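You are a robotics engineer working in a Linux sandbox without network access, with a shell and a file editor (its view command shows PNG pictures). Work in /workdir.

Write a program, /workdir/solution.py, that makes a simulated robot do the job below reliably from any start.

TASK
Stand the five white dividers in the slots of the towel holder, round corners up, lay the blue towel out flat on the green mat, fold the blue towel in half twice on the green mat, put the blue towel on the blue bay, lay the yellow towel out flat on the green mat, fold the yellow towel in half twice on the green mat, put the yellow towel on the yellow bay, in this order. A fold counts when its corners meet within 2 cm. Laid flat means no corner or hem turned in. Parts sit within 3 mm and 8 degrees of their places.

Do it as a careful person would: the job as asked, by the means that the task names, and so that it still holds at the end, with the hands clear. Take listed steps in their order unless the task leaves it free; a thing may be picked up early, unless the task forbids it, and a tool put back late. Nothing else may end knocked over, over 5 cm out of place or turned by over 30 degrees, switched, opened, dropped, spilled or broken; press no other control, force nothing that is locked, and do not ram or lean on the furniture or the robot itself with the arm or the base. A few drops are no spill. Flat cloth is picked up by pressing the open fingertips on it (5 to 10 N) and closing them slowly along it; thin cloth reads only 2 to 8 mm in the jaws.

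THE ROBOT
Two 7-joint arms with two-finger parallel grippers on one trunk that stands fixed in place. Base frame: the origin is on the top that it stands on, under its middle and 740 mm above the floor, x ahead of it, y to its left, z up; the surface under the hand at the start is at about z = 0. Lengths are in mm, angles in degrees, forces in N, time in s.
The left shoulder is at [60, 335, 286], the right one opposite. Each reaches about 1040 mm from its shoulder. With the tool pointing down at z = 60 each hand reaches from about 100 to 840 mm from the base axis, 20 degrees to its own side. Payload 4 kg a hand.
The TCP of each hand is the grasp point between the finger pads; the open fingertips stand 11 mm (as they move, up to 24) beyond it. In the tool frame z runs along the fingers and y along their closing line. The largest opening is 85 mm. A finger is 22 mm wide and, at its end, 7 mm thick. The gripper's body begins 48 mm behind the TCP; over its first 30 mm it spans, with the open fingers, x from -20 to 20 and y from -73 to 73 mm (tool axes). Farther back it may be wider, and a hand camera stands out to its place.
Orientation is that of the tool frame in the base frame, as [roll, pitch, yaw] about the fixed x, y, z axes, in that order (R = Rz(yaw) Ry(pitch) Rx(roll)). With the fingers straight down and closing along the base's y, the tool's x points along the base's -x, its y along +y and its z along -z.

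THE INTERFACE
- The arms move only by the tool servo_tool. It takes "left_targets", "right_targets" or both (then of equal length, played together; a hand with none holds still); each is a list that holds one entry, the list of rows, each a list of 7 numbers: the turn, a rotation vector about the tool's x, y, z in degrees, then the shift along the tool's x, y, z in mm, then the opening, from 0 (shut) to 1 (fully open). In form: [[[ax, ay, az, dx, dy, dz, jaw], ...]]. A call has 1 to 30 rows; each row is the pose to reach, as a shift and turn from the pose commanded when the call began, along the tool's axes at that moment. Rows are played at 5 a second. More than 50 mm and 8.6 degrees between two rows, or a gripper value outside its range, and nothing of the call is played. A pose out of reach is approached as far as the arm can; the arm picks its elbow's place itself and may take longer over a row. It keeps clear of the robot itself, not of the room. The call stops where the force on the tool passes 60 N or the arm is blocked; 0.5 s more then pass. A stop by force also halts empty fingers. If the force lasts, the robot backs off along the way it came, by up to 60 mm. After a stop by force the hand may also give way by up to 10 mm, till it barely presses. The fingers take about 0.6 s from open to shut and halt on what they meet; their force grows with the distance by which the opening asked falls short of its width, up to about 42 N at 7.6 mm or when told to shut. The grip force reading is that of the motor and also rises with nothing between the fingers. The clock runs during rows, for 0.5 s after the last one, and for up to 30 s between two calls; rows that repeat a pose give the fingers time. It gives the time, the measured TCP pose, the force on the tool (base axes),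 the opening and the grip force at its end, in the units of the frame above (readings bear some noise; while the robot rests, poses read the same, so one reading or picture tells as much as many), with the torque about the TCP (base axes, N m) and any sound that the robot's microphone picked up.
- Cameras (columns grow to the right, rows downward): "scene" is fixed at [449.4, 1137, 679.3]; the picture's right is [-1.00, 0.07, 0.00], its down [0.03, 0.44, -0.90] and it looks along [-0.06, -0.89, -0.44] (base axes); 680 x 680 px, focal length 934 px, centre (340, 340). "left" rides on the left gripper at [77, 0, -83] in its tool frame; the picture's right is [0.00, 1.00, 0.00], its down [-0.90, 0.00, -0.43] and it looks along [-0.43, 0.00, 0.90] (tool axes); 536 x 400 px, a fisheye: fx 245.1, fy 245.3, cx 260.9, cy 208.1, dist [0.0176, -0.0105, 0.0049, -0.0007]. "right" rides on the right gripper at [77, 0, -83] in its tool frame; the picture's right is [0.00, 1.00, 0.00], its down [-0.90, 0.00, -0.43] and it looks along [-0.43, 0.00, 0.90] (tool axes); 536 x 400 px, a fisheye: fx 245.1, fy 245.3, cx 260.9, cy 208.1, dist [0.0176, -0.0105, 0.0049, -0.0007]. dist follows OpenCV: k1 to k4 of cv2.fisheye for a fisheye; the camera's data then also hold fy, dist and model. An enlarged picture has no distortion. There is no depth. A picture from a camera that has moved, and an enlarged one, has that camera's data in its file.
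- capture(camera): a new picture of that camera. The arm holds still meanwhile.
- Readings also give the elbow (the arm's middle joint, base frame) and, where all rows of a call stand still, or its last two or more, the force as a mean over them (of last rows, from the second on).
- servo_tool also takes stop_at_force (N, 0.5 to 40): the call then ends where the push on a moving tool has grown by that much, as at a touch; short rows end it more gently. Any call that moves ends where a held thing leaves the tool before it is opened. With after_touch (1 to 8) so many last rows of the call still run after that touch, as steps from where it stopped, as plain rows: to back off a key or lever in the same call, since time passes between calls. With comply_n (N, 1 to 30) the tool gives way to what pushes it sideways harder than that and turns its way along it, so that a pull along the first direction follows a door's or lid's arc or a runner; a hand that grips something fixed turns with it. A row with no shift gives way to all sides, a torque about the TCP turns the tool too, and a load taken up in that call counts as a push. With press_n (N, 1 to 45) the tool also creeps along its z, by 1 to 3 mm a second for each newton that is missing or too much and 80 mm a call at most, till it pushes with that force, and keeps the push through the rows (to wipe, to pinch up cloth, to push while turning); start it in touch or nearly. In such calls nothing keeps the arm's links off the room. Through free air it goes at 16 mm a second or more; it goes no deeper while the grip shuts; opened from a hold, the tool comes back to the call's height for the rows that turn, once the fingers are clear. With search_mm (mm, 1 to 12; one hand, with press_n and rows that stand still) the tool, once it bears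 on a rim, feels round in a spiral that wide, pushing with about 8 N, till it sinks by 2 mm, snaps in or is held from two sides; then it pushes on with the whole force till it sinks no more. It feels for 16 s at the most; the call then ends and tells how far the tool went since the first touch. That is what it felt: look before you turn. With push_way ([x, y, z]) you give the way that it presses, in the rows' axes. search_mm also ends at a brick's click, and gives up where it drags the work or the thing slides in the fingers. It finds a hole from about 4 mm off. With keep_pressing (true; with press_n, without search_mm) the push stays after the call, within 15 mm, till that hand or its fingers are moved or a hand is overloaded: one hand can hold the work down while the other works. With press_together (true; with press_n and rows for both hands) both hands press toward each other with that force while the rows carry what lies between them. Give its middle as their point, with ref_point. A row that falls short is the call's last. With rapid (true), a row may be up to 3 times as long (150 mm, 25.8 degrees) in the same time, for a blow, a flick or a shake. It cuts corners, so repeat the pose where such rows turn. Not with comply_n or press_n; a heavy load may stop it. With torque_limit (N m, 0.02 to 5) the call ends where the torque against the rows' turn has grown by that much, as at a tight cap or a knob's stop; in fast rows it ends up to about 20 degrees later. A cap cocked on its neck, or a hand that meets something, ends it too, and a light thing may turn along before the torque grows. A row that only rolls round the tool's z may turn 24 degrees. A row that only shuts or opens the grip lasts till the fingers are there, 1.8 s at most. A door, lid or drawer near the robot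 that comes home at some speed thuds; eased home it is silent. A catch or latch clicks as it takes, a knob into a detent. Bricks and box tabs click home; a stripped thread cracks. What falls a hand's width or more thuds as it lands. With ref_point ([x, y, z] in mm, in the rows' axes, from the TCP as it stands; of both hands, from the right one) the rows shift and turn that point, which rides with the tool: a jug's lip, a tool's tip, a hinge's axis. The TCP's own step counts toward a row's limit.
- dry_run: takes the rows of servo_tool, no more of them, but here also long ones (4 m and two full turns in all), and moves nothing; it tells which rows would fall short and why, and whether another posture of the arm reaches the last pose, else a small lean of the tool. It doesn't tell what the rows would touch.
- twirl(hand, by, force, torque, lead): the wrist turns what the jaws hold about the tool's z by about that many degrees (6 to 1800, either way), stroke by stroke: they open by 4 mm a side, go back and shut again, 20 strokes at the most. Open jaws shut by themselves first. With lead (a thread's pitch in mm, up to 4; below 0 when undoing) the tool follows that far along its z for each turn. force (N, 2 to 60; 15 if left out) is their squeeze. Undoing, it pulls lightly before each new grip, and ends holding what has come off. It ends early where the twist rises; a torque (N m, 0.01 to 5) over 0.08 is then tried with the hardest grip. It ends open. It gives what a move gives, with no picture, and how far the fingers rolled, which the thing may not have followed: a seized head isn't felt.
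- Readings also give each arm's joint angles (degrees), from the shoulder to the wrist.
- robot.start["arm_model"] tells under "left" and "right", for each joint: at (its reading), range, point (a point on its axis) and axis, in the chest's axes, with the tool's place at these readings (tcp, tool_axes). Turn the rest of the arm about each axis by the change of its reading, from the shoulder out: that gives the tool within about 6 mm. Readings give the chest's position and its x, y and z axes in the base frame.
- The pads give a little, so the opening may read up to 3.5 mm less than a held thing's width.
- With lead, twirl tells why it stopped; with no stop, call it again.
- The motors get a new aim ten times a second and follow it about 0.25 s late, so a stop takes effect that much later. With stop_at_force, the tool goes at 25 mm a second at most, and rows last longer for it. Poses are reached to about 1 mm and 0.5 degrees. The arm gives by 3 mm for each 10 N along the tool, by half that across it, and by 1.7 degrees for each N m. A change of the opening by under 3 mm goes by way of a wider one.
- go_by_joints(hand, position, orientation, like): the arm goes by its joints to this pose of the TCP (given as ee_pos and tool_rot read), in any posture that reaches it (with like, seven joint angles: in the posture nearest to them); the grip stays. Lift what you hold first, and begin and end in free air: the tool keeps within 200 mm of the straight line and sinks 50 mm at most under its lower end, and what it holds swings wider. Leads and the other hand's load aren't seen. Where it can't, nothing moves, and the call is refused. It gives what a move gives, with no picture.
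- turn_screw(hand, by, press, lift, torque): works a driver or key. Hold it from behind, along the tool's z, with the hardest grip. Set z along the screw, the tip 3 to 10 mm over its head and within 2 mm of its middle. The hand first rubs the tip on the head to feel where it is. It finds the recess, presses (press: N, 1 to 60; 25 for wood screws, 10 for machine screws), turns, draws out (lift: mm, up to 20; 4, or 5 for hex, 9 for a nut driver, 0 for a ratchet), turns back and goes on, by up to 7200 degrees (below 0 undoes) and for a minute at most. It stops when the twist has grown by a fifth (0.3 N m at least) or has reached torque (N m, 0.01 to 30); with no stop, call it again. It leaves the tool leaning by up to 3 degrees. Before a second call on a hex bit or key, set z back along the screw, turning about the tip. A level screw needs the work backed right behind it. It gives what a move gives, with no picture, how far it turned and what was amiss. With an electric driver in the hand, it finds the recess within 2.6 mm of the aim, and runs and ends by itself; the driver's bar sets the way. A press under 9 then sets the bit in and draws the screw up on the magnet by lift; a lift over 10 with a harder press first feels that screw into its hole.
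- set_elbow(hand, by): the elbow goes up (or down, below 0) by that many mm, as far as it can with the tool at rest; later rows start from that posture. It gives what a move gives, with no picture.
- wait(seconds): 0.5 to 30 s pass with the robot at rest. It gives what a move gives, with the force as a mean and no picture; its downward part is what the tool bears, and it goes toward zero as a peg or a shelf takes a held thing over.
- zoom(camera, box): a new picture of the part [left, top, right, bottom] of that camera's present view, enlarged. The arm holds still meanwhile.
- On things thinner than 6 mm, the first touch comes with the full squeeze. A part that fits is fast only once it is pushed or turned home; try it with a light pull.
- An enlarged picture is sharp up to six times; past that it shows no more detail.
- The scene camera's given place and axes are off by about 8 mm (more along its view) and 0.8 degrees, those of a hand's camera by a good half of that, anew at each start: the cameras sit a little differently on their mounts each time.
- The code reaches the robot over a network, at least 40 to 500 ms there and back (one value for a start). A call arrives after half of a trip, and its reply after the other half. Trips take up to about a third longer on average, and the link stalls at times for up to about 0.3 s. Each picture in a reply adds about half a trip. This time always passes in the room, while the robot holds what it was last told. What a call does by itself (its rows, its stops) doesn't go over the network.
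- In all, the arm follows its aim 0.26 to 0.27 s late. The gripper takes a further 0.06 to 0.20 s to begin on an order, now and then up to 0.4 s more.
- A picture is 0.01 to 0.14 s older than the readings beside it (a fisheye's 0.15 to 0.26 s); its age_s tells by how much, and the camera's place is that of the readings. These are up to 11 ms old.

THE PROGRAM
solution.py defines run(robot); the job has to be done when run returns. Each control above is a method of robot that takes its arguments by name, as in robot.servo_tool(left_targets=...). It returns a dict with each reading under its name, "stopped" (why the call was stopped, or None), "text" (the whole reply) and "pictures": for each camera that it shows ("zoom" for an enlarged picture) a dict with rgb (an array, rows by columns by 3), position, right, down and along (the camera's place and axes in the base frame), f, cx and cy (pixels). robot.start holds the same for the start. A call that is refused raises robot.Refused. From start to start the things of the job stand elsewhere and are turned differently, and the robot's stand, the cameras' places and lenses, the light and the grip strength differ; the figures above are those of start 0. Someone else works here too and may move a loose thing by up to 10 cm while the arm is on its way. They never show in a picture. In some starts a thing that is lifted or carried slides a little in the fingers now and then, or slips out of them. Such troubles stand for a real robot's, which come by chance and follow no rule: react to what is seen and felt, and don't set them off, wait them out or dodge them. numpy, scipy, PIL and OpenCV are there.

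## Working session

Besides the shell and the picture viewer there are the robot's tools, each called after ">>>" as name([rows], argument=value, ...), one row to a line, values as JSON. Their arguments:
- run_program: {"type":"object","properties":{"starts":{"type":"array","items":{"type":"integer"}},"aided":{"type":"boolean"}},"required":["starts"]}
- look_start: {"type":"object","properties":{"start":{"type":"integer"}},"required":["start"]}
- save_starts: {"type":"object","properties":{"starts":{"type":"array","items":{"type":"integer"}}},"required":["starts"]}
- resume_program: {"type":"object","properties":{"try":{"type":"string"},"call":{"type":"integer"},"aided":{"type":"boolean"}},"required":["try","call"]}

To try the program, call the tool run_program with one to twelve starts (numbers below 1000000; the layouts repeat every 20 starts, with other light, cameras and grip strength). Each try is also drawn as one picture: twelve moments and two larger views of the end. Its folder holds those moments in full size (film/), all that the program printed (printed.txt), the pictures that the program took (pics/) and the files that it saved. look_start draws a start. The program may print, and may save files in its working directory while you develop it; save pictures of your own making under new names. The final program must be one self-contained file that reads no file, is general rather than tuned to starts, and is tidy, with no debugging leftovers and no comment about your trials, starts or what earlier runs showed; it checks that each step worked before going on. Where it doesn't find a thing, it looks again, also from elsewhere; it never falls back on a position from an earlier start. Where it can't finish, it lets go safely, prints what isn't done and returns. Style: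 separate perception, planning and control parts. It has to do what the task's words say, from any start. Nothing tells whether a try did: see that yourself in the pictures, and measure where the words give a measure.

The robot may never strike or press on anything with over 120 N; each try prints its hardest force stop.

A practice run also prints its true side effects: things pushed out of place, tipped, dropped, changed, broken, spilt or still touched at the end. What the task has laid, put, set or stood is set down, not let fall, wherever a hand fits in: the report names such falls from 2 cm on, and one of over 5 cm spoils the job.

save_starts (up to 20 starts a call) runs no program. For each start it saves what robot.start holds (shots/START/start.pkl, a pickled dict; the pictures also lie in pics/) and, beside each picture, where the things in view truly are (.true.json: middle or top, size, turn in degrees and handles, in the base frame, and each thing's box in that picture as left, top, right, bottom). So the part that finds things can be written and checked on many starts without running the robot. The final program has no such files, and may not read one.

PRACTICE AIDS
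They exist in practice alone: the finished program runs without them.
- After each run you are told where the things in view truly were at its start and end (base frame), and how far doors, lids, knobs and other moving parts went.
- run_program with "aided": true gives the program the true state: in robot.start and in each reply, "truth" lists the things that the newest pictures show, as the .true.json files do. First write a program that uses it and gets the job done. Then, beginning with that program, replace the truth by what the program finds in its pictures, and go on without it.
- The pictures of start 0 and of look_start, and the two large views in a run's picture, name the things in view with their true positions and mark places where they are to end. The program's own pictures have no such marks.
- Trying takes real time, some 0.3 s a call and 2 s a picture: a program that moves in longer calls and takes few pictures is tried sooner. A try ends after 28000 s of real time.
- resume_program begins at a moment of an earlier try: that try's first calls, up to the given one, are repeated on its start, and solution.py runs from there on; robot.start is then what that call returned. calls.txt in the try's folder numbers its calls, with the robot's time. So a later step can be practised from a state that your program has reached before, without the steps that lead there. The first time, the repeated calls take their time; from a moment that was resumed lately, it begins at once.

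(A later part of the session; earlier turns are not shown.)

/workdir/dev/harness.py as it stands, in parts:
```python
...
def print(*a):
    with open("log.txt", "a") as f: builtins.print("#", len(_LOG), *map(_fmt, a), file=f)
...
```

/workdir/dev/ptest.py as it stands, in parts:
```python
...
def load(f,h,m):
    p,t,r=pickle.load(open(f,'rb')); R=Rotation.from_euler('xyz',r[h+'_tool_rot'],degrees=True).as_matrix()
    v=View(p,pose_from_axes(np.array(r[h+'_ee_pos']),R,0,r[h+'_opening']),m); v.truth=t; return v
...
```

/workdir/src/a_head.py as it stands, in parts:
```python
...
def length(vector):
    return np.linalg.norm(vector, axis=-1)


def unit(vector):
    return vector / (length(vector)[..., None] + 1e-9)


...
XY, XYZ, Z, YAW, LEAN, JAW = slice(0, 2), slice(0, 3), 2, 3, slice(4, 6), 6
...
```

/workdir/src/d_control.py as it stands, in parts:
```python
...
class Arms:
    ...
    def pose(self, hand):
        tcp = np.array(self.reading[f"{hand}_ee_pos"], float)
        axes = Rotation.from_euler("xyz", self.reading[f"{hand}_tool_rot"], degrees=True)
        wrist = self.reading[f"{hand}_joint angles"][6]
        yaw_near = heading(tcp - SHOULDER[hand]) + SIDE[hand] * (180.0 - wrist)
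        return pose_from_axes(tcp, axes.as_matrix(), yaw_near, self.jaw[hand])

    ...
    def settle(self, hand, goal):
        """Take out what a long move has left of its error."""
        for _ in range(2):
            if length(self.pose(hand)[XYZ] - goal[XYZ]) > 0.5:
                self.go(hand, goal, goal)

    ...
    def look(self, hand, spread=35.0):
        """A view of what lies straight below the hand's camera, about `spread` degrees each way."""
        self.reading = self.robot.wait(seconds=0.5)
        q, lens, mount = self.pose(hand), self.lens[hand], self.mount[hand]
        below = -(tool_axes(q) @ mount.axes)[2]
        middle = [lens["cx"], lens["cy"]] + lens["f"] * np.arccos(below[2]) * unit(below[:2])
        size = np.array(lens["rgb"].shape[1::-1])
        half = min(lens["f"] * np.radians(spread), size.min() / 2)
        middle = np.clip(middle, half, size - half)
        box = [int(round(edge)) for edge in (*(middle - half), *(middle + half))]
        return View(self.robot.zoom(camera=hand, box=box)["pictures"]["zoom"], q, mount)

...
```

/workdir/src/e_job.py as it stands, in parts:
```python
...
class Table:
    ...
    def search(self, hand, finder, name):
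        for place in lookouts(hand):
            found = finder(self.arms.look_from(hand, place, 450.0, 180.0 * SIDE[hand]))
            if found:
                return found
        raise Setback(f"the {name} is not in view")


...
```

```bash
cd /workdir && cat src/e_job.py dev/build.py dev/harness.py
```

```text
# ---------------------------------------------------------------------------------------------
# The job
# ---------------------------------------------------------------------------------------------

def lookouts(hand):
    """Places to look down from, on this hand's side of the table first."""
    return [np.array([x, y * SIDE[hand]]) for x, y in ((440.0, 300.0), (380.0, 0.0),
                                                      (600.0, 380.0), (330.0, 420.0), (600.0, 0.0))]


class Table:
    """Where the mat and the holder are; finding the mat also calibrates the hand cameras."""

    def __init__(self, arms):
        self.arms = arms
        arms.travel({h: overhead_pose(arms.mount[h], lookouts(h)[0], 480.0, 90.0 * SIDE[h], 0.0)
                     for h in HANDS})
        found = find_mat([arms.look(hand, 40.0) for hand in HANDS])
        if not found:
            raise Setback("the green mat is not in view")
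        self.mat, self.mat_size = found
        for hand, other in (HANDS, HANDS[::-1]):
            views = []
            for q in calibration_poses(hand, arms.mount[hand], self.mat):
                arms.move([{hand: q, other: rest_pose(other)}])
                views.append(arms.look(hand, 38.0))
            arms.mount[hand], self.mat, self.mat_size = calibrate(views, arms.mount[hand], *find_mat(views))
            arms.rest(hand)
        self.holder = self.search("right", find_holder, "towel holder")

    def search(self, hand, finder, name):
        for place in lookouts(hand):
            found = finder(self.arms.look_from(hand, place, 450.0, 180.0 * SIDE[hand]))
            if found:
                return found
        raise Setback(f"the {name} is not in view")


class Dividers:
    """Moves the dividers from their stand into the holder's slots with the right hand."""
    hand = "right"

    def __init__(self, arms, table):
        self.arms, self.table = arms, table
        self.places = []

    def fill(self, slot):
        for _ in range(5):
            try:
                self._take()
                self._insert(slot)
                return
            except Setback as setback:
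                print(f"divider: {setback}")
                self.arms.go(self.hand, altered(self.arms.pose(self.hand), jaw=DIVIDER_JAW))
        raise Setback("a divider could not be stood in its slot")

    def _sight(self, guess, floor):
        """Look at a place from above and return the frame of the divider that stands there."""
        for _ in range(3):
            self.arms.travel({self.hand: divider_pose(guess.child(3.0, 0.0), floor + 72, DIVIDER_JAW)}, height=140.0)
            found = find_top_edge(self.arms.look(self.hand, 30.0), guess, floor + DIVIDER_HEIGHT)
            if not found:
                return None
            along, across = np.abs(guess.local(found.origin))
            if along < 6 and across < 2.5 and abs(found.angle - guess.angle) < 2:
                break
            guess = found
        return found

    def _next_divider(self):
        for _ in range(3):
            while self.places:
                found = self._sight(self.places[0], STAND_FLOOR)
                if found:
                    self.places = [found.child(0.0, STAND_PITCH * i) for i in range(len(self.places))]
                    return found
                self.places.pop(0)
            stand = self.table.search(self.hand, find_stand, "divider stand")
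            self.places = [stand.child(0.0, STAND_PITCH * i) for i in range(-2, 3)]
        raise Setback("no divider is left in the stand")

    def _take(self):
        arms, hand = self.arms, self.hand
        divider = self._next_divider()
        grip = divider_pose(divider, STAND_FLOOR, DIVIDER_JAW)
        arms.go(hand, altered(grip, rise=34), step=20.0)
        if arms.go(hand, grip, step=5.0, stop_at_force=5.0):
            arms.go(hand, altered(grip, rise=70))
            raise Setback("the fingers met something on their way down")
        arms.settle(hand, grip)
        arms.go(hand, *[altered(grip, jaw=0.0)] * 3)
        self.offset = divider.local(arms.pose(hand)[XY])[0]
        if not 2.0 < arms.opening(hand) < 9.0:
            raise Setback("no divider between the fingers")
        arms.go(hand, altered(arms.pose(hand), rise=TRAVEL_Z - grip[Z]), step=20.0)

    def _insert(self, slot):
        arms, hand, table = self.arms, self.hand, self.table
        arms.go(hand, divider_pose(table.holder.child(*slot), TRAVEL_Z - DIVIDER_HELD, 0.0), step=35.0)
        holder = fit_holder(arms.look(hand, 36.0), table.holder)
        if not holder:
            raise Setback("the holder is not where it was")
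        table.holder = holder
        place = holder.child(*slot)
        aim = place.child(self.offset, 0.0)
        above = divider_pose(aim, HOLDER_RAIL + 16, 0.0)
        arms.go(hand, above, step=20.0)
        arms.settle(hand, above)
        arms.go(hand, divider_pose(aim, HOLDER_FLOOR - 5, 0.0), step=3.0, stop_at_force=5.0)
        print("seat", arms.pose(hand)[Z] - DIVIDER_HELD - HOLDER_FLOOR)
        if arms.pose(hand)[Z] - DIVIDER_HELD > HOLDER_FLOOR + 4:
            self._feel_in(aim)
        if not arms.holds(hand):
            raise Setback("the divider left the fingers")
        arms.go(hand, *[altered(arms.pose(hand), jaw=DIVIDER_JAW)] * 2)
        standing = self._sight(place, HOLDER_FLOOR)
        print("standing", standing and (place.local(standing.origin), standing.angle - place.angle))
        self.places.pop(0)

    def _feel_in(self, aim):
        """Dip one corner into the slot, slide it to the slot's end, then lower the other corner."""
        arms, hand, tilt = self.arms, self.hand, 6.0
        bottom = arms.pose(hand)[Z] - DIVIDER_HELD
        arms.go(hand, divider_pose(aim, bottom + 18, 0.0), divider_pose(aim, bottom + 18, 0.0, tilt, -5.0), step=8.0)
        arms.go(hand, divider_pose(aim, HOLDER_FLOOR - 8, 0.0, tilt, -5.0), step=3.0, stop_at_force=4.0)
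        floor = arms.pose(hand)[Z] - divider_pose(aim, 0.0, 0.0, tilt)[Z]
        arms.go(hand, divider_pose(aim, floor + 2.5, 0.0, tilt, -5.0))
        touched = arms.go(hand, divider_pose(aim, floor + 2.5, 0.0, tilt, 7.0), step=0.6, stop_at_force=1.5)
        shift = (arms.pose(hand)[XY] - divider_pose(aim, 0.0, 0.0, tilt)[XY]) @ way(aim.angle)
        print("feel", floor, touched, shift)
        if not touched:
            raise Setback("the divider's corner is not in the slot")
        shift -= 0.3
        arms.go(hand, divider_pose(aim, floor + 2.5, 0.0, tilt, shift), divider_pose(aim, floor + 2.5, 0.0, 0.0, shift),
                divider_pose(aim, floor - 8, 0.0, 0.0, shift), step=2.0, stop_at_force=7.0)
        print("seat2", arms.pose(hand)[Z] - DIVIDER_HELD - floor)


class Towel:
    """Spreads one towel on the mat, folds it twice and lays it in its bay."""

    def __init__(self, arms, table, colour):
        self.arms, self.table, self.colour = arms, table, colour
        self.work = table.mat.child(12.0, 0.0)
        self.place = None

    def _outline(self, view, z):
        return find_cloth(view, self.colour, z, self.table.holder)

    def _survey(self, hand, z, height=430.0, spread=30.0):
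        """The towel's whole outline, seen from straight above."""
        self.arms.rest(*(h for h in HANDS if h != hand))
        cloth = None
        for yaw, extra in ((180.0, 0.0), (180.0, 40.0), (120.0, 80.0), (230.0, 80.0)):
            if self.place is None:
                self.place = self.table.search(hand, lambda v: self._outline(v, z), f"{self.colour} towel").middle
            view = self.arms.look_from(hand, self.place, height + extra, self.work.angle + yaw * SIDE[hand], spread)
            cloth = self._outline(view, z)
            self.place = cloth.middle if cloth else None
            if cloth and not cloth.hidden.any() and length(cloth.middle - view.eye[:2]) < 60:
                break
        if not cloth:
            raise Setback(f"the {self.colour} towel is not in view")
        return cloth

    def _pinch(self, holds, depth, layers, lean=0.0, clearance=9.0):
        paths = together({h: pinch_path(hold, depth, layers, lean, clearance) for h, hold in holds.items()})
        self.arms.travel({h: altered(q, rise=40) for h, q in paths[0].items()}, height=130.0)
        self.arms.move(paths[:2], step=12.0)
        self.arms.move(paths, press_n=7.0)
        if not all(map(self.arms.holds, holds)):
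            raise Setback("the pinch caught no cloth")

    def _pinch_corner(self, hand, corner, wanted_yaw):
        """Look at a corner from close above, then pinch it."""
        yaw = yaw_for(hand, corner.tip, corner.inward - 90, wanted_yaw)
        cloth = self._outline(self.arms.look_from(hand, corner.tip, 235.0, yaw), LAYER)
        near = [c for c in (cloth.corners() if cloth else []) if length(c.tip - corner.tip) < 30]
        if not near:
            raise Setback("the corner is not where it was")
        corner = near[0]
        print("corner", corner)
        hold = Hold(corner.tip, corner.inward, yaw_for(hand, corner.tip, corner.inward - 90, yaw))
        self._pinch({hand: hold}, CORNER_DEPTH + 2, 1, CORNER_LEAN)
        return hold

    def _hang_and_trail(self, cloth, yaw):
        """Let the towel hang from the left hand, then trail it down on the mat as a kite."""
        arms, work = self.arms, self.work
        here, clear = arms.pose("left"), TOWEL_SIDE * np.sqrt(2) + 75
        arms.go("left", altered(here, rise=40), pose(cloth.middle, 290.0, here[YAW], 0.0),
                pose(cloth.middle, clear, here[YAW], 0.0), step=30.0)
        start = pose(work.world([-175, 20]), clear - 15, yaw, 0.0)
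        arms.go("left", altered(start, rise=15), *[start] * 6, pose(work.world([-145, 20]), clear - 80, yaw, 0.0),
                pose(work.world([240, 20]), 35.0, yaw, 0.0), step=25.0)

    def _take_two_corners(self, cloth):
        arms, work = self.arms, self.work
        hold = self._pinch_corner("left", cloth.corners()[0], 90.0)
        yaw = work.angle + (90.0 if way(hold.yaw + 90) @ way(hold.inward) > 0 else 270.0)
        for _ in range(3):
            self._hang_and_trail(cloth, yaw)
            held = arms.pose("left")[XY]
            cloth = self._outline(arms.look_from("right", work.world([20, -90]), 400.0, work.angle - 180), LAYER)
            if not cloth:
                raise Setback("the trailed towel is not in view")
            self.place = cloth.middle
            for c in cloth.corners():
                span, bearing = length(held - c.tip), heading(held - c.tip)
                print("side", c, span, nearest_angle(c.inward - bearing, 0))
                if abs(span - (TOWEL_SIDE - 30)) < 28 and 22 < nearest_angle(c.inward - bearing, 0) < 68 and c.doubt < 4:
                    self._pinch_corner("right", c, bearing - 225)
                    return
            arms.rest("right")
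            yaw = 2 * work.angle + 360 - yaw
        raise Setback("no second corner came free")

    def _lay_down(self):
        """Lift the two held corners, draw the edge between them taut and trail the towel flat."""
        arms, work = self.arms, self.work
        now = {h: arms.pose(h) for h in HANDS}
        edge = now["left"][XY] - now["right"][XY]
        turn = work.angle + 90 - heading(edge)
        square = {h: nearest_angle(work.angle + 90, now[h][YAW] + turn, 180.0) for h in HANDS}

        def across(x, z, width, splay):
            return {h: pose(work.world([x, SIDE[h] * width / 2]), z, square[h] + SIDE[h] * splay, 0.0)
                    for h in HANDS}

        slack = TOWEL_SIDE - 80
        middle = (now["left"][XY] + now["right"][XY]) / 2
        raised = {h: pose(middle + unit(edge) * SIDE[h] * slack / 2, 200.0, now[h][YAW], 0.0) for h in HANDS}
        arms.move([{h: altered(now[h], rise=25) for h in HANDS}, raised] + [across(-60, 340, slack, 15)] * 3, step=25.0)
        if not arms.move([across(-60, 340, TOWEL_SIDE - 10, 15)], step=2.0, stop_at_force=2.0):
            raise Setback("the two corners are not neighbours")
        width = length(arms.pose("left")[XY] - arms.pose("right")[XY]) - 3
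        print("width", width)
        arms.move([across(-180, 310, width, 15)] * 5, step=25.0)
        arms.move([across(-120, 245, width, 15), across(width / 2 - 30, 70, width, 20)], step=20.0)
        arms.move([across(width / 2, 34, width, 45)], step=10.0)
        self._release_corners({h: work.angle + 180 + 45 * SIDE[h] for h in HANDS}, 1)
        self.place = work.origin

    def _release_corners(self, inwards, layers):
        paths = {}
        for hand, inward in inwards.items():
            q = self.arms.pose(hand)
            paths[hand] = corner_release_path(Hold(q[XY] - CORNER_DEPTH * way(inward), inward, q[YAW]), layers)
        self.arms.move(together(paths), step=6.0)

    def spread(self):
        self._take_two_corners(self._survey("left", 2 * LAYER))
        self._lay_down()
        cloth = self._survey("left", LAYER)
        print("flat", cloth.quad(self.work.angle).tolist(), cloth.area ** .5, [round(c.doubt, 1) for c in cloth.corners()])
        return cloth

    def fold_once(self, cloth):
        """Both hands carry the near corners over to the far ones."""
        arms = self.arms
        quad = cloth.quad(self.work.angle)
        ends = {"left": (3, 2), "right": (0, 1)}
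        holds, goals = {}, {}
        for hand, (near, far) in ends.items():
            inward = inward_at(quad, near)
            holds[hand] = Hold(quad[near], inward, yaw_for(hand, quad[near], inward - 90, 45.0 * SIDE[hand]))
            inward = inward_at(quad, far)
            goals[hand] = Hold(quad[far] - FOLD_SHORT * way(self.work.angle), inward, nearest_angle(inward - 90, holds[hand].yaw + 90 * SIDE[hand], 180.0))
        self._pinch(holds, CORNER_DEPTH, 1, CORNER_LEAN)
        paths = {h: arc(arms.pose(h), goals[h].finger_at(1, CORNER_DEPTH, 2 * LAYER + 4, 0.0),
                        -3 * SIDE[h] * way(self.work.angle + 90)) for h in HANDS}
        arms.move(together(paths))
        self._release_corners({h: goals[h].inward for h in HANDS}, 2)
        self.place = (quad[1] + quad[2] + 2 * cloth.middle) / 4
        cloth = self._survey("left", 2 * LAYER, 360.0, 27.0)
        print("half", cloth.quad(self.work.angle).tolist(), bounding_box(cloth.points))
        return cloth

    def fold_again(self, cloth):
        """The left hand carries the strip's right end over to its left end."""
        arms, hand = self.arms, "left"
        quad = cloth.quad(self.work.angle)
        start, end = (quad[far] + END_BIAS * (quad[near] - quad[far]) for near, far in ((0, 1), (3, 2)))
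        along = heading(end - start)
        hold = Hold(start, along, yaw_for(hand, start, along - 90, 180.0))
        goal = Hold(end, along + 180, hold.yaw)
        self._pinch({hand: hold}, END_DEPTH, 2, END_LEAN, 11.0)
        low = 2 * LAYER + 4 + FINGER_THICKNESS * np.sin(np.radians(LAY_LEAN))
        depth = END_DEPTH + END_SHORT
        arms.go(hand, *arc(arms.pose(hand), goal.finger_at(-1, depth, low + 3, 0.0, LAY_LEAN)))
        arms.go(hand, *[goal.finger_at(-1, depth - 6, low, 34.0, LAY_LEAN)] * 2,
                goal.finger_at(-1, -12.0, low + 4, 34.0, LAY_LEAN), step=7.0)
        self.place = (quad[2] + quad[3] + 2 * cloth.middle) / 4
        cloth = self._survey("right", 3 * LAYER, 300.0, 24.0)
        print("quarter", cloth.quad(self.work.angle).tolist(), bounding_box(cloth.points))
        return cloth

    def put_away(self, cloth):
        """Carry the folded towel by its spine and trail it into its bay, spine to the open front."""
        arms, hand = self.arms, "right"
        box, size = bounding_box(cloth.points, self.work.angle)
        edge = box.world([0.0, -size[1] / 2])
        hold = Hold(edge, box.angle + 90, yaw_for(hand, edge, box.angle, -180.0))
        path = spine_path(hold)
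        arms.travel({hand: altered(path[0], rise=45)}, height=130.0)
        arms.go(hand, path[0], path[0], step=12.0)
        arms.settle(hand, path[0])
        arms.go(hand, *path)
        print("spine", arms.opening(hand))
        hang = size[1]
        arms.go(hand, hold.finger_at(-1, 25, 50, 0.0, SPINE_LEAN), hold.finger_at(-1, 0.8 * hang, hang, 0.0),
                hold.finger_at(-1, 0.8 * hang, hang + 105, 0.0), step=15.0)
        bay = self.table.holder.child(*BAYS[self.colour])
        goal = Hold(bay.origin, bay.angle, hold.yaw + nearest_angle(bay.angle - hold.inward, 0.0))
        arms.go(hand, *[goal.finger_at(-1, BAY_TOUCH, hang + 105, 0.0)] * 3, step=25.0)
        arms.go(hand, goal.finger_at(-1, BAY_TOUCH, HOLDER_FLOOR + hang, 0.0), step=18.0)
        arms.go(hand, goal.finger_at(-1, BAY_TOUCH, HOLDER_FLOOR + hang - 15, 0.0),
                goal.finger_at(-1, BAY_TOUCH - 45, HOLDER_FLOOR + hang - 45, 0.0),
                goal.finger_at(-1, BAY_END, HOLDER_FLOOR + BAY_Z, 0.0), step=9.0)
        arms.go(hand, *[goal.finger_at(1, BAY_END + 8, HOLDER_FLOOR + BAY_Z + 4, 55.0)] * 2,
                goal.finger_at(1, BAY_END - 10, HOLDER_FLOOR + BAY_Z + 20, 55.0), step=6.0)
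        view = arms.look_from(hand, bay.origin, 330.0, bay.angle - 180, 24.0)


def run(robot):
    arms = Arms(robot)
    table = Table(arms)
    dividers = Dividers(arms, table)
    for slot in SLOTS:
        dividers.fill(slot)
    for colour in COLOURS:
        towel = Towel(arms, table, colour)
        towel.put_away(towel.fold_again(towel.fold_once(towel.spread())))
    arms.rest(*HANDS)
COLOURS = ("blue", "yellow")
"""build.py final | build.py '<variants dict>' [extra file]"""
import sys, glob, pickle
src = "".join(open(f).read() for f in sorted(glob.glob('/workdir/src/[a-e]_*.py')))
if sys.argv[1] != 'final':
    S = {}
    for i in range(20):
        s = pickle.load(open(f'/workdir/shots/{i}/start.pkl', 'rb')); S[i] = list(s['left_ee_pos']) + list(s['right_ee_pos'])
    src += open('/workdir/dev/harness.py').read() + f"\n_STARTS = {S!r}\n_VARIANTS = {sys.argv[1]}\n"
    for f in sys.argv[2:]: src += open(f).read()
compile(src, 'solution.py', 'exec')
open('/workdir/solution.py', 'w').write(src)


# ======================= development harness (not part of the final program) ====================
import builtins, pickle, sys, time, traceback
np.set_printoptions(precision=1, suppress=True, linewidth=250, legacy="1.25")
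_LOG = []
def _fmt(a):
    if isinstance(a, (float, np.floating)): return "%.1f" % a
    if isinstance(a, (list, tuple, np.ndarray)): return "[" + " ".join(_fmt(v) for v in a) + "]"
    if hasattr(a, "__dataclass_fields__"): return _fmt([getattr(a, k) for k in a.__dataclass_fields__])
    return str(a)
def print(*a):
    with open("log.txt", "a") as f: builtins.print("#", len(_LOG), *map(_fmt, a), file=f)
class _Robot:
    def __init__(self, robot):
        self._r = robot; self.start = robot.start; self.Refused = robot.Refused; self.hook = None
    def __getattr__(self, name):
        def call(**kw):
            st = [f.name for f in traceback.extract_stack()[:-1] if f.filename == traceback.extract_stack()[-1].filename]
            where = "/".join(n for n in st if n not in ("run", "move", "go", "_run", "<lambda>"))
            if self.hook: kw = self.hook(self._r, name, kw, where) or kw
            r = getattr(self._r, name)(**kw)
            keep = {k: v for k, v in r.items() if k not in ("pictures", "text")}
            keep["pictures"] = {c: {k: v for k, v in p.items() if k != "rgb"} for c, p in r.get("pictures", {}).items()}
            extra = [l for l in r["text"].split("\n") if not l.startswith(("left_", "right_", "chest", "clock", "left joints", "right joints", "hardest", "stops so")) and "as much as was asked" not in l and "times;" not in l and l != "taken"]
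            _LOG.append((name, where, kw, keep))
            if extra: print("NOTE", where, extra)
            return r
        return call
_real_run = run
def run(robot):
    t0 = time.time()
    key = min(_STARTS, key=lambda k: np.linalg.norm(np.subtract(_STARTS[k], robot.start["left_ee_pos"] + robot.start["right_ee_pos"])))
    var = {**_VARIANTS.get("all", {}), **_VARIANTS.get(key, {})}
    print("variant", key, var); globals().update(var)
    wrapped = _Robot(robot)
    try:
        globals().get("_custom_run", _real_run)(wrapped)
    except Exception:
        print("CRASH", traceback.format_exc())
    finally:
        print("real", time.time() - t0)
        pickle.dump((_LOG, {k: v for k, v in robot.start.items()}), open("calls.pk", "wb"))
```

```bash
cd /workdir && cat runs/012_start4/log.txt | cut -c1-260 | head -60; ls runs/012_start4 runs/012_start4/pics | head -80; cat dev/sheet.py
```

```text
# 0 variant 4 {}
# 64 seat -0.2
# 68 standing [[-0.5 -0.2] 0.8]
# 77 NOTE fill/_take [stopped in row 6 (right hand): the held thing left the tool; the commanded pose is now the measured one]
# 77 divider: stopped in row 6 (right hand): the held thing left the tool; the commanded pose is now the measured one
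# 97 NOTE fill/_insert [stopped in row 1 (right hand): the held thing left the tool; the commanded pose is now the measured one]
# 97 divider: stopped in row 1 (right hand): the held thing left the tool; the commanded pose is now the measured one
# 109 divider: no divider between the fingers
# 118 divider: no divider between the fingers
# 127 divider: no divider between the fingers
# 128 CRASH Traceback (most recent call last):
  File "solution.py", line 1085, in run
    globals().get("_custom_run", _real_run)(wrapped)
    ~~~~~~~~~~~~~~~~~~~~~~~~~~~~~~~~~~~~~~~^^^^^^^^^
  File "solution.py", line 1042, in run
    dividers.fill(slot)
    ~~~~~~~~~~~~~^^^^^^
  File "solution.py", line 767, in fill
    raise Setback("a divider could not be stood in its slot")
<run_path>.Setback: a divider could not be stood in its slot

# 128 real 121.0
runs/012_start4:
calls.pk
calls.txt
film
film.png
log.txt
pics
printed.txt
solution.py

runs/012_start4/pics:
000_left.json
000_left.png
000_right.json
000_right.png
000_scene.json
000_scene.png
003_zoom.json
003_zoom.png
006_zoom.json
006_zoom.png
010_zoom.json
010_zoom.png
013_zoom.json
013_zoom.png
017_zoom.json
017_zoom.png
021_zoom.json
021_zoom.png
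024_zoom.json
024_zoom.png
028_zoom.json
028_zoom.png
033_zoom.json
033_zoom.png
037_zoom.json
037_zoom.png
041_zoom.json
041_zoom.png
044_zoom.json
044_zoom.png
048_zoom.json
048_zoom.png
052_zoom.json
052_zoom.png
057_zoom.json
057_zoom.png
061_zoom.json
061_zoom.png
065_zoom.json
065_zoom.png
075_zoom.json
075_zoom.png
085_zoom.json
085_zoom.png
089_zoom.json
089_zoom.png
101_zoom.json
101_zoom.png
104_zoom.json
104_zoom.png
115_zoom.json
115_zoom.png
124_zoom.json
124_zoom.png
127_zoom.json
127_zoom.png
138_zoom.json
138_zoom.png
148_zoom.json
148_zoom.png
import sys, glob, pickle, os, numpy as np, cv2
def latest():
    return sorted(glob.glob('/workdir/runs/*'))[-1]
def sheet(files, out, size=400, cols=4, mark=True):
    ims=[]
    for f in files:
        p,truth,r=pickle.load(open(f,'rb'))[:3]
        im=np.ascontiguousarray(p['rgb'][:,:,::-1]); im=np.clip(im*1.4,0,255).astype(np.uint8)
        s=size/im.shape[1]
        im=cv2.resize(im,(size,size),interpolation=cv2.INTER_AREA)
        for t in (truth or []) if mark else []:
            if 'own_corners' in t:
                for i,c in enumerate(t['own_corners']):
                    d=np.array(c)-p['position']; z=d@p['along']
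                    if z>10:
                        u=(int(s*(p['cx']+p['f']*(d@p['right'])/z)),int(s*(p['cy']+p['f']*(d@p['down'])/z)))
                        cv2.circle(im,u,2,(0,0,255),-1); cv2.putText(im,str(i),(u[0]+4,u[1]),0,0.4,(0,0,255),1)
        cv2.putText(im,os.path.basename(f)[:-4],(4,14),0,0.5,(255,255,255),1)
        ims.append(im)
    cols=min(cols,len(ims))
    while len(ims)%cols: ims.append(np.zeros_like(ims[0]))
    cv2.imwrite(out,np.vstack([np.hstack(ims[i:i+cols]) for i in range(0,len(ims),cols)]))
if __name__=='__main__':
    a=sys.argv[1:]
    d=latest() if not a or a[0]=='-' else glob.glob(f'/workdir/runs/{a[0]}*')[0]
    pat=a[1] if len(a)>1 else '*'
    files=sorted(sum([glob.glob(f'{d}/{p}.pkl') for p in pat.split(',')],[]))
    sheet(files,'/workdir/pics/sheet.jpg',int(a[2]) if len(a)>2 else 400,int(a[3]) if len(a)>3 else 4)
```

```bash
cd /workdir && cat > dev/v.py <<'EOF'
"""v.py pics RUN:START:n,n,n ... [size cols]   | v.py calls RUN START a b | v.py where RUN START pattern"""
import sys, glob, pickle, numpy as np, cv2, re, json
np.set_printoptions(precision=1, suppress=True, linewidth=250, legacy="1.25")
def folder(run, start):
    if run == '-': run = sorted(glob.glob('/workdir/runs/*'))[-1].split('/')[-1][:3]
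    return glob.glob(f'/workdir/runs/{int(run):03d}_*start{start}')[0] if start != '-' else glob.glob(f'/workdir/runs/{int(run):03d}_*')[0]
_c = {}
def calls(d):
    if d not in _c: _c[d] = pickle.load(open(d + '/calls.pk', 'rb'))
    return _c[d]
def picture(d, n):
    log = calls(d)[0]
    shots = [i + 1 for i, c in enumerate(log) if c[0] in ('zoom', 'capture')]
    files = [f for f in sorted(glob.glob(d + '/pics/*.png'), key=lambda f: int(f.split('/')[-1].split('_')[0])) if not f.split('/')[-1].startswith('000')]
    files = files[-len(shots):]
    return files[shots.index(n)]
def tile(d, n, size, mark=True):
    name, where, kw, r = calls(d)[0][n - 1]
    im = cv2.imread(picture(d, n)); p = list(r['pictures'].values())[0]
    im = np.clip(im * (235 / np.percentile(im, 99)), 0, 255).astype(np.uint8)
    s = size / im.shape[1]; im = cv2.resize(im, (size, size), interpolation=cv2.INTER_AREA)
    for t in (r.get('truth') or []) if mark else []:
        for i, c in enumerate(t.get('own_corners', [])):
            v = np.array(c) - p['position']; z = v @ p['along']
            if z > 10:
                u = (int(s * (p['cx'] + p['f'] * (v @ p['right']) / z)), int(s * (p['cy'] + p['f'] * (v @ p['down']) / z)))
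                cv2.circle(im, u, 2, (0, 0, 255), -1); cv2.putText(im, str(i), (u[0] + 4, u[1]), 0, 0.4, (0, 0, 255), 1)
    cv2.putText(im, f"s{d.split('start')[-1]} #{n} {'/'.join(where.split('/')[-4:-2])}", (4, 14), 0, 0.42, (0, 0, 0), 3)
    cv2.putText(im, f"s{d.split('start')[-1]} #{n} {'/'.join(where.split('/')[-4:-2])}", (4, 14), 0, 0.42, (255, 255, 255), 1)
    return im
def sheet(ims, cols, out='/workdir/pics/sheet.jpg'):
    cols = min(cols, len(ims))
    while len(ims) % cols: ims.append(np.zeros_like(ims[0]))
    cv2.imwrite(out, np.vstack([np.hstack(ims[i:i + cols]) for i in range(0, len(ims), cols)]))
if __name__ == '__main__':
    a = sys.argv[1:]
    if a[0] == 'pics':
        nums = [int(x) for x in a[1:] if x.isdigit()] + [380, 4][len([x for x in a[1:] if x.isdigit()]):]
        ims = []
        for spec in [x for x in a[1:] if ':' in x]:
            run, starts, sel = spec.split(':')
            for start in starts.split(','):
                d = folder(run, start)
                for x in sel.split(','):
                    ns = [int(x)] if x.isdigit() else [i + 1 for i, c in enumerate(calls(d)[0]) if c[0] in ('zoom', 'capture') and re.search(x, c[1])]
                    ims += [tile(d, n, nums[0], 'nomark' not in a) for n in ns]
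        sheet(ims, nums[1]); print(len(ims), 'tiles')
    if a[0] == 'calls':
        d = folder(a[1], a[2]); log = calls(d)[0]
        for n in range(int(a[3]), min(len(log), int(a[4])) + 1):
            name, where, kw, r = log[n - 1]
            out = [n, name[:5], where[-44:], {k: v for k, v in kw.items() if 'targets' not in k and k not in ('box', 'seconds')} or '']
            for h in ('left', 'right'):
                if f'{h}_targets' in kw: out += [h[0], len(kw[f'{h}_targets'][0]), np.array(r[f'{h}_ee_pos']), 'F', np.array(r[f'{h}_ft_force']), 'o', r[f'{h}_opening']]
            if len(a) > 5 and name == 'zoom': out += [(t['name'][:12], t.get('middle', t.get('top')), t.get('turn')) for t in r.get('truth', []) if re.search(a[5], t['name'])]
            print(*out)
EOF
python3 - <<'EOF'
import pickle
log,st=pickle.load(open('/workdir/runs/012_start4/calls.pk','rb'))
print([ (i+1) for i,c in enumerate(log) if c[0]=='zoom'])
print(log[102][3].get('truth'))
EOF
python3 dev/v.py calls 12 4 68 118
```

```text
[3, 5, 8, 11, 14, 17, 20, 23, 27, 30, 33, 36, 39, 42, 46, 49, 52, 60, 68, 71, 81, 84, 93, 101, 104, 113, 122]
[{'name': 'white divider', 'centre': [311.0, -530.0, 50.0], 'size': [160.0, 6.0, 75.0], 'yaw': 0.0, 'tilt': 0, 'foot_top_z': [12.0, 87.0]}, {'name': 'white divider', 'centre': [555.0, -387.0, 44.0], 'size': [160.0, 6.0, 75.0], 'yaw': 7.0, 'tilt': 6, 'foot_top_z': [6.0, 81.0]}, {'name': 'white divider', 'centre': [408.0, -433.0, 50.0], 'size': [160.0, 6.0, 75.0], 'yaw': 90.0, 'tilt': 0, 'foot_top_z': [12.0, 87.0]}, {'name': 'white divider', 'centre': [543.0, -300.0, 44.0], 'size': [160.0, 6.0, 75.0], 'yaw': 7.0, 'tilt': 0, 'foot_top_z': [6.0, 81.0]}, {'name': 'white divider', 'centre': [538.0, -258.0, 44.0], 'size': [160.0, 6.0, 75.0], 'yaw': 7.0, 'tilt':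 0, 'foot_top_z': [6.0, 81.0]}, {'name': 'blue towel', 'centre': [281.0, 348.0, 23.0], 'corners': [[254.0, 423.0, 27.0], [172.0, 384.0, 11.0], [364.0, 234.0, 12.0], [365.0, 348.0, 3.0]], 'top_z': 63.0, 'own_corners': [[221.0, 386.0, 3.0], [297.0, 330.0, 4.0], [364.0, 234.0, 12.0], [226.0, 411.0, 38.0]], 'lies_open': 0.27}, {'name': 'green mat', 'top': [365.0, 60.0, 0.0], 'size': [360.0, 340.0], 'yaw': -90.0}, {'name': 'blue bay', 'top': [305.0, -238.0, 12.0], 'size': [176.0, 186.0], 'yaw': -90.0}, {'name': 'yellow towel', 'centre': [481.0, 348.0, 23.0], 'corners': [[454.0, 421.0, 25.0], [372.0, 385.0, 11.0], [566.0, 236.0, 12.0], [564.0, 349.0, 3.0]], 'top_z': 62.0, 'own_corners': [[421.0, 386.0, 3.0], [497.0, 330.0, 4.0], [566.0, 236.0, 12.0], [426.0, 409.0, 37.0]], 'lies_open': 0.27}, {'name': 'yellow bay', 'top': [305.0, -433.0, 12.0], 'size': [176.0, 186.0], 'yaw': -90.0}, {'name': 'divider stand', 'centre': [548.0, -342.0, 9.0], 'size': [176.0, 196.0, 18.0], 'yaw': 7.0, 'tilt': 0, 'foot_top_z': [0.0, 18.0]}, {'name': 'wooden towel holder', 'centre': [315.0, -335.0, 13.0], 'size': [412.0, 208.0, 26.0], 'yaw': -90.0, 'tilt': 0, 'foot_top_z': [0.0, 26.0]}]
68 zoom fill/_insert/_sight/look {'camera': 'right'}
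69 servo fill/_take/_next_divider/_sight/travel  r 9 [ 555.9 -382.1  150.4] F [ 0.3  0.5 -0.2] o 26.3
70 wait fill/_take/_next_divider/_sight/look 
71 zoom fill/_take/_next_divider/_sight/look {'camera': 'right'}
72 servo fill/_take  r 2 [ 554.  -383.5  111.2] F [-0.8 -0.5 -0.8] o 26.3
73 servo fill/_take {'stop_at_force': 5.0} r 7 [ 553.2 -384.4   78.2] F [0.8 0.2 1. ] o 26.3
74 servo fill/_take/settle  r 2 [ 552.7 -383.2   78.2] F [ 1.1  0.4 -1. ] o 26.3
75 servo fill/_take/settle  r 2 [ 554.  -383.8   77.1] F [-0.9 -0.7 -0.3] o 26.3
76 servo fill/_take  r 5 [ 553.5 -383.2   78.4] F [ 1.1 -0.5 -0.3] o 5.9
77 servo fill/_take  r 6 [ 553.7 -384.7  182.1] F [ 0.  -0.6  1.1] o 0.0
78 servo fill  r 3 [ 553.1 -384.4  180.8] F [0.  0.1 0.8] o 26.4
79 servo fill/_take/_next_divider/_sight/travel  r 3 [ 555.8 -382.5  150.6] F [ 0.5 -0.3  0.1] o 26.4
80 wait fill/_take/_next_divider/_sight/look 
81 zoom fill/_take/_next_divider/_sight/look {'camera': 'right'}
82 servo fill/_take/_next_divider/_sight/travel  r 3 [ 550.8 -341.7  149.9] F [-0.6 -0.2  0.6] o 26.4
83 wait fill/_take/_next_divider/_sight/look 
84 zoom fill/_take/_next_divider/_sight/look {'camera': 'right'}
85 servo fill/_take  r 2 [ 549.1 -341.8  111.9] F [0.6 0.8 0. ] o 26.4
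86 servo fill/_take {'stop_at_force': 5.0} r 7 [ 548.3 -342.6   78.2] F [0.  0.7 0. ] o 26.4
87 servo fill/_take/settle  r 2 [ 547.7 -341.3   78.6] F [0.  0.7 0.3] o 26.4
88 servo fill/_take/settle  r 2 [ 548.6 -342.6   77.3] F [ 0.5  0.4 -0.5] o 26.4
89 servo fill/_take  r 5 [ 548.8 -342.3   77.8] F [ 1.1  0.3 -0.2] o 6.1
90 servo fill/_take  r 6 [ 548.3 -341.4  190.2] F [ 0.8  0.2 -0.3] o 6.1
91 servo fill/_insert  r 11 [ 407.3 -432.2  190.3] F [ 0.4  0.2 -0.5] o 6.1
92 wait fill/_insert/look 
93 zoom fill/_insert/look {'camera': 'right'}
94 servo fill/_insert  r 4 [ 408.4 -433.6  113.7] F [-0.2 -0.5 -1.2] o 6.1
95 servo fill/_insert/settle  r 2 [ 407.7 -432.7  114.8] F [ 0.1  0.5 -1.6] o 6.1
96 servo fill/_insert/settle  r 2 [ 407.8 -432.8  114.3] F [ 0.3  0.2 -0.8] o 0.1
97 servo fill/_insert {'stop_at_force': 5.0} r 12 [ 407.9 -433.   114.2] F [-0.4  0.3  0.7] o 0.1
98 servo fill  r 3 [ 408.1 -433.1  114. ] F [0.4 0.1 0.3] o 25.5
99 servo fill/_take/_next_divider/_sight/travel  r 13 [ 551.8 -341.3  149.8] F [ 0.3  0.2 -0.5] o 25.5
100 wait fill/_take/_next_divider/_sight/look 
101 zoom fill/_take/_next_divider/_sight/look {'camera': 'right'}
102 servo fill/_take/_next_divider/_sight/travel  r 3 [ 556.7 -347.3  149.7] F [ 0.1  0.1 -0.1] o 25.5
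103 wait fill/_take/_next_divider/_sight/look 
104 zoom fill/_take/_next_divider/_sight/look {'camera': 'right'}
105 servo fill/_take  r 2 [ 554.4 -348.8  112.1] F [-0.1  0.2  0.9] o 25.5
106 servo fill/_take {'stop_at_force': 5.0} r 7 [ 554.7 -349.2   78.6] F [-0.2  0.  -0.3] o 25.5
107 servo fill/_take/settle  r 2 [ 555.5 -350.4   78. ] F [ 1.3 -0.1 -0.3] o 25.5
108 servo fill/_take/settle  r 2 [ 555.3 -348.8   77.7] F [ 0.4  1.1 -0.2] o 25.5
109 servo fill/_take  r 5 [ 554.2 -349.3   78.5] F [ 0.9  0.5 -0.6] o 0.0
110 servo fill  r 3 [ 554.3 -349.3   78.4] F [0.6 0.4 0.2] o 26.1
111 servo fill/_take/_next_divider/_sight/travel  r 4 [ 559.2 -349.8  150.3] F [-0.5  0.4  0.3] o 26.1
112 wait fill/_take/_next_divider/_sight/look 
113 zoom fill/_take/_next_divider/_sight/look {'camera': 'right'}
114 servo fill/_take  r 2 [ 554.3 -349.9  111.3] F [ 0.2 -0.1  0.2] o 26.1
115 servo fill/_take {'stop_at_force': 5.0} r 7 [ 555.4 -349.7   78.5] F [-0.3  0.   0.8] o 26.1
116 servo fill/_take/settle  r 2 [ 555.6 -349.6   77.5] F [-0.6 -0.7  0.5] o 26.1
117 servo fill/_take/settle  r 2 [ 555.  -350.    78.3] F [ 0.   0.1 -0.2] o 26.1
118 servo fill/_take  r 5 [ 555.1 -350.    78.5] F [ 0.7 -0.8  0.6] o 0.3
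```

```bash
cd /workdir && python3 - <<'EOF'
import pickle, numpy as np
from scipy.spatial.transform import Rotation as R
np.set_printoptions(precision=2, suppress=True, linewidth=250)
log,st=pickle.load(open('/workdir/runs/012_start4/calls.pk','rb'))
# track commanded pose by integrating rows
h='right'
p=np.array(st[h+'_ee_pos']); A=R.from_euler('xyz',st[h+'_tool_rot'],degrees=True)
E=[]
for n,(name,where,kw,r) in enumerate(log,1):
    if name=='zoom': continue
    if h+'_targets' in kw:
        row=kw[h+'_targets'][0][-1]
        p=p+A.apply(row[3:6]); A=A*R.from_rotvec(row[:3],degrees=True)
    m=np.array(r[h+'_ee_pos']); M=R.from_euler('xyz',r[h+'_tool_rot'],degrees=True)
    if 40<n<100: print(n,name[:4],where[-14:],m-p,(M*A.inv()).as_rotvec(degrees=True),(r['stopped'] or '')[:40])
    if r['stopped']: p,A=m,M
EOF
```

```text
41 wait __init__/look [ 0.3   0.62 -0.98] [ 0.12 -0.16  0.  ] 
43 serv __/rest/travel [-0.23  0.27 -1.23] [-0.09  0.19  0.1 ] 
44 serv ok_from/travel [ 0.11 -0.07 -0.33] [ 0.1   0.09 -0.15] 
45 wait look_from/look [ 0.11 -0.27 -0.43] [ 0.1   0.09 -0.05] 
47 serv ok_from/travel [ 0.25  0.16 -0.27] [ 0.3  -0.01 -0.21] 
48 wait look_from/look [ 0.25  0.16 -0.27] [ 0.3  -0.01 -0.21] 
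50 serv /_sight/travel [ 0.94  1.2  -0.2 ] [ 0.01 -0.15  0.05] 
51 wait er/_sight/look [0.34 1.4  0.3 ] [ 0.01 -0.15  0.05] 
53 serv fill/_take [ 0.49  1.05 -0.71] [ 0.2  -0.03 -0.1 ] 
54 serv fill/_take [-0.34 -0.2  -0.61] [ 0.39  0.1  -0.25] 
55 serv l/_take/settle [-0.08 -0.26 -0.6 ] [ 0.11 -0.14  0.1 ] 
56 serv fill/_take [-0.23 -0.22 -0.8 ] [-0.17 -0.27  0.15] 
57 serv fill/_take [-0.46  0.52  0.1 ] [-0.01  0.05  0.05] 
58 serv fill/_insert [-1.24  0.19  0.33] [-0.11 -0.15  0.17] 
59 wait l/_insert/look [-0.44  0.59 -0.07] [-0.11 -0.05  0.17] 
61 serv fill/_insert [-0.65  0.65 -1.17] [-0.11 -0.15 -0.09] 
62 serv _insert/settle [-0.32 -0.04  0.03] [-0.11 -0.25 -0.34] 
63 serv _insert/settle [-0.59  0.37 -0.27] [-0.01 -0.25 -0.09] 
64 serv fill/_insert [-0.61  0.47  4.53] [ 0.09 -0.35  0.16] stopped in row 12 (right hand): the forc
65 serv fill/_insert [0.5 0.1 0.1] [-0.3  0.4  0. ] 
66 serv /_sight/travel [0.69 0.1  0.58] [-0.1   0.4  -0.25] 
67 wait rt/_sight/look [0.59 0.2  0.28] [ 0.    0.4  -0.25] 
69 serv /_sight/travel [ 0.98  0.02 -1.  ] [-0.02  0.6  -0.3 ] 
70 wait er/_sight/look [ 0.68 -0.48 -0.7 ] [-0.01  0.5  -0.3 ] 
72 serv fill/_take [ 1.12 -0.43 -1.48] [-0.1   0.39 -0.2 ] 
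73 serv fill/_take [ 0.88 -1.34 -1.27] [-0.27  0.16 -0.19] 
74 serv l/_take/settle [ 0.36 -1.   -1.08] [ 0.02  0.2  -0.08] 
75 serv l/_take/settle [ 1.14 -1.25 -1.98] [ 0.32  0.24 -0.07] 
76 serv fill/_take [ 1.43 -0.91 -1.58] [-0.    0.4  -0.06] 
77 serv fill/_take [ 2.41 -2.41 -9.87] [ 0.11  0.31 -0.06] stopped in row 6 (right hand): the held 
78 serv fill [-0.6  0.3 -1.3] [-0.02  0.2   0.  ] 
79 serv /_sight/travel [-1.11  0.98 -0.71] [-0.   -0.    0.01] 
80 wait er/_sight/look [-1.11  1.08 -0.81] [-0.   -0.    0.01] 
82 serv /_sight/travel [-1.54  0.86 -0.91] [-0.08 -0.21  0.02] 
83 wait er/_sight/look [-1.44  0.46 -1.01] [ 0.02 -0.2   0.02] 
85 serv fill/_take [-0.59  0.71 -1.12] [-0.21  0.08 -0.03] 
86 serv fill/_take [-0.7   0.02 -0.92] [-0.2  -0.02 -0.07] 
87 serv l/_take/settle [-1.38  0.75 -0.32] [-0.17 -0.22 -0.11] 
88 serv l/_take/settle [-1.15  0.17 -1.02] [-0.09 -0.11 -0.06] 
89 serv fill/_take [-0.73 -0.09 -1.22] [-0.   0.  -0.1] 
90 serv fill/_take [-1.23  0.81 -0.82] [-0.  0. -0.] 
91 serv fill/_insert [-1.6   1.57 -0.52] [-0.1  -0.1  -0.25] 
92 wait l/_insert/look [-1.3   1.57 -1.02] [-0.1   0.    0.15] 
94 serv fill/_insert [-0.79  0.63 -1.32] [-0.1   0.1   0.25] 
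95 serv _insert/settle [-0.99  0.71 -0.52] [-0.2   0.1  -0.15] 
96 serv _insert/settle [-1.08  0.7  -0.22] [-0.3   0.1  -0.05] 
97 serv fill/_insert [-1.14  0.3  34.98] [-0.4   0.1   0.05] stopped in row 1 (right hand): the held 
98 serv fill [ 0.2 -0.1 -0.2] [0. 0. 0.] 
99 serv /_sight/travel [ 0.65  0.27 -0.4 ] [-0.21  0.08 -0.04] 
```

```bash
cd /workdir && python3 - <<'EOF'
import re
p='src/d_control.py'; s=open(p).read()
s=s.replace('''        middle = [lens["cx"], lens["cy"]] + lens["f"] * np.arccos(below[2]) * unit(below[:2])''','''        off_axis = np.arctan2(length(below[:2]), below[2])
        middle = [lens["cx"], lens["cy"]] + lens["f"] * off_axis * unit(below[:2])''')
s=s.replace("if length(self.pose(hand)[XYZ] - goal[XYZ]) > 0.5:","if np.abs(self.pose(hand)[XYZ] - goal[XYZ]).max() > 0.7:")
open(p,'w').write(s)
EOF
cat > dev/tw.py <<'EOF'
"""tw.py RUN [starts]: log + towel truth at each picture in the towel part"""
import sys, glob, re, numpy as np
sys.path.insert(0,'/workdir/dev'); from v import *
run=sys.argv[1]
if run=='-': run=sorted(glob.glob('/workdir/runs/*'))[-1].split('/')[-1][:3]
starts=sys.argv[2].split(',') if len(sys.argv)>2 and sys.argv[2]!='-' else sorted([d.split('start')[-1] for d in glob.glob(f'/workdir/runs/{int(run):03d}_*')],key=int)
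pat=sys.argv[3] if len(sys.argv)>3 else 'survey|put_away|peek'
for s in starts:
    d=folder(run,s); print('== start',s)
    lines=[]
    for l in open(d+'/log.txt'):
        m=re.match(r'# (\d+) ',l)
        if m: n=int(m.group(1))
        if m or 'Error' in l or 'Setback:' in l or 'line' in l: lines.append((n+.5,l.rstrip()[:210]))
    for n,(name,where,kw,r) in enumerate(calls(d)[0],1):
        if name=='zoom' and re.search(pat,where):
            for t in r.get('truth') or []:
                if 'own_corners' in t and t['centre'][1]<300:
                    c=np.array(t['own_corners']); D=np.linalg.norm(c[:,None]-c[None],axis=2); D2=np.linalg.norm(c[:,None,:2]-c[None,:,:2],axis=2)
                    lines.append((n,f"  T{n} {where.split('/')[0]} {t['name'][:4]} c{np.array(t['centre']).astype(int)} top{t['top_z']:.0f} open{t['lies_open']} "+' '.join(str(x) for x in c.astype(int))+(f" max3d {D.max():.0f} xy {D2.max():.0f}" if D.max()<100 else '')))
    for _,l in sorted(lines,key=lambda x:x[0]): print(l)
EOF
python3 dev/build.py '{"all":{"SLOTS":()}, 1:{"COLOURS":("yellow",)}, 0:{"COLOURS":("blue",)}}'
```

```text
(no output)
```

>>> run_program(starts=[0,1], aided=true)

```text
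start 0: the program ran to its end; ended at 112 s after 63 calls; force stops 0; side effects: towel blue is still touched; picture: runs/013_start0/film.png
truly, at the start (base frame, mm): white divider middle [599.0, -442.0, 44.0], turned 18.0 degrees; white divider middle [586.0, -402.0, 44.0], turned 18.0 degrees; white divider middle [573.0, -362.0, 44.0], turned 18.0 degrees; white divider middle [560.0, -322.0, 44.0], turned 18.0 degrees; white divider middle [547.0, -282.0, 44.0], turned 18.0 degrees; blue towel middle [281.0, 348.0, 23.0], its own corners [[221.0, 386.0, 3.0], [297.0, 330.0, 4.0], [364.0, 234.0, 12.0], [226.0, 411.0, 38.0]], 27% lying open; green mat top [365.0, 60.0, 0.0], turned -90.0 degrees; blue bay top [305.0, -237.0, 12.0], turned -90.0 degrees; yellow towel middle [481.0, 348.0, 23.0], its own corners [[421.0, 386.0, 3.0], [497.0, 330.0, 4.0], [566.0, 236.0, 12.0], [426.0, 409.0, 37.0]], 27% lying open; yellow bay top [305.0, -433.0, 12.0], turned -90.0 degrees; divider stand middle [573.0, -362.0, 9.0], turned 18.0 degrees; wooden towel holder middle [315.0, -335.0, 13.0], turned -90.0 degrees
truly, at the end (base frame, mm): white divider middle [599.0, -442.0, 44.0], turned 18.0 degrees; white divider middle [586.0, -402.0, 44.0], turned 18.0 degrees; white divider middle [573.0, -362.0, 44.0], turned 18.0 degrees; white divider middle [560.0, -322.0, 44.0], turned 18.0 degrees; white divider middle [547.0, -282.0, 44.0], turned 18.0 degrees; blue towel middle [432.0, 103.0, 9.0], its own corners [[257.0, 62.0, 7.0], [407.0, 231.0, 3.0], [621.0, 80.0, 17.0], [367.0, 28.0, 8.0]], 53% lying open; green mat top [365.0, 60.0, 0.0], turned -90.0 degrees; blue bay top [305.0, -237.0, 12.0], turned -90.0 degrees; yellow towel middle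 [481.0, 348.0, 23.0], its own corners [[421.0, 386.0, 3.0], [497.0, 330.0, 4.0], [566.0, 236.0, 12.0], [426.0, 409.0, 37.0]], 27% lying open; yellow bay top [305.0, -433.0, 12.0], turned -90.0 degrees; wooden towel holder middle [315.0, -335.0, 13.0], turned -90.0 degrees; divider stand middle [573.0, -362.0, 9.0], turned 18.0 degrees

start 1: the program ran to its end; ended at 119 s after 63 calls; force stops 0; side effects: towel yellow is still touched; picture: runs/013_start1/film.png
truly, at the start (base frame, mm): white divider middle [578.0, -422.0, 44.0], turned -9.0 degrees; white divider middle [584.0, -380.0, 44.0], turned -9.0 degrees; white divider middle [591.0, -339.0, 44.0], turned -9.0 degrees; white divider middle [598.0, -297.0, 44.0], turned -9.0 degrees; white divider middle [605.0, -256.0, 44.0], turned -9.0 degrees; blue towel middle [281.0, 348.0, 23.0], its own corners [[221.0, 386.0, 3.0], [297.0, 330.0, 4.0], [364.0, 234.0, 12.0], [226.0, 411.0, 38.0]], 27% lying open; green mat top [365.0, 60.0, 0.0], turned -90.0 degrees; blue bay top [305.0, -237.0, 12.0], turned -90.0 degrees; yellow towel middle [481.0, 348.0, 23.0], its own corners [[421.0, 386.0, 3.0], [497.0, 330.0, 4.0], [566.0, 236.0, 12.0], [426.0, 409.0, 37.0]], 27% lying open; yellow bay top [305.0, -433.0, 12.0], turned -90.0 degrees; wooden towel holder middle [315.0, -335.0, 13.0], turned -90.0 degrees; divider stand middle [591.0, -339.0, 9.0], turned -9.0 degrees
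truly, at the end (base frame, mm): white divider middle [578.0, -422.0, 44.0], turned -9.0 degrees; white divider middle [584.0, -380.0, 44.0], turned -9.0 degrees; white divider middle [591.0, -339.0, 44.0], turned -9.0 degrees; white divider middle [598.0, -297.0, 44.0], turned -9.0 degrees; white divider middle [605.0, -256.0, 44.0], turned -9.0 degrees; blue towel middle [281.0, 348.0, 23.0], its own corners [[221.0, 386.0, 3.0], [297.0, 330.0, 4.0], [364.0, 234.0, 12.0], [226.0, 411.0, 38.0]], 27% lying open; green mat top [365.0, 60.0, 0.0], turned -90.0 degrees; blue bay top [305.0, -237.0, 12.0], turned -90.0 degrees; yellow towel middle [437.0, 94.0, 12.0], its own corners [[281.0, 94.0, 5.0], [386.0, 163.0, 4.0], [614.0, 72.0, 29.0], [434.0, 55.0, 3.0]], 38% lying open; yellow bay top [305.0, -433.0, 12.0], turned -90.0 degrees; wooden towel holder middle [315.0, -335.0, 13.0], turned -90.0 degrees; divider stand middle [591.0, -339.0, 9.0], turned -9.0 degrees
```

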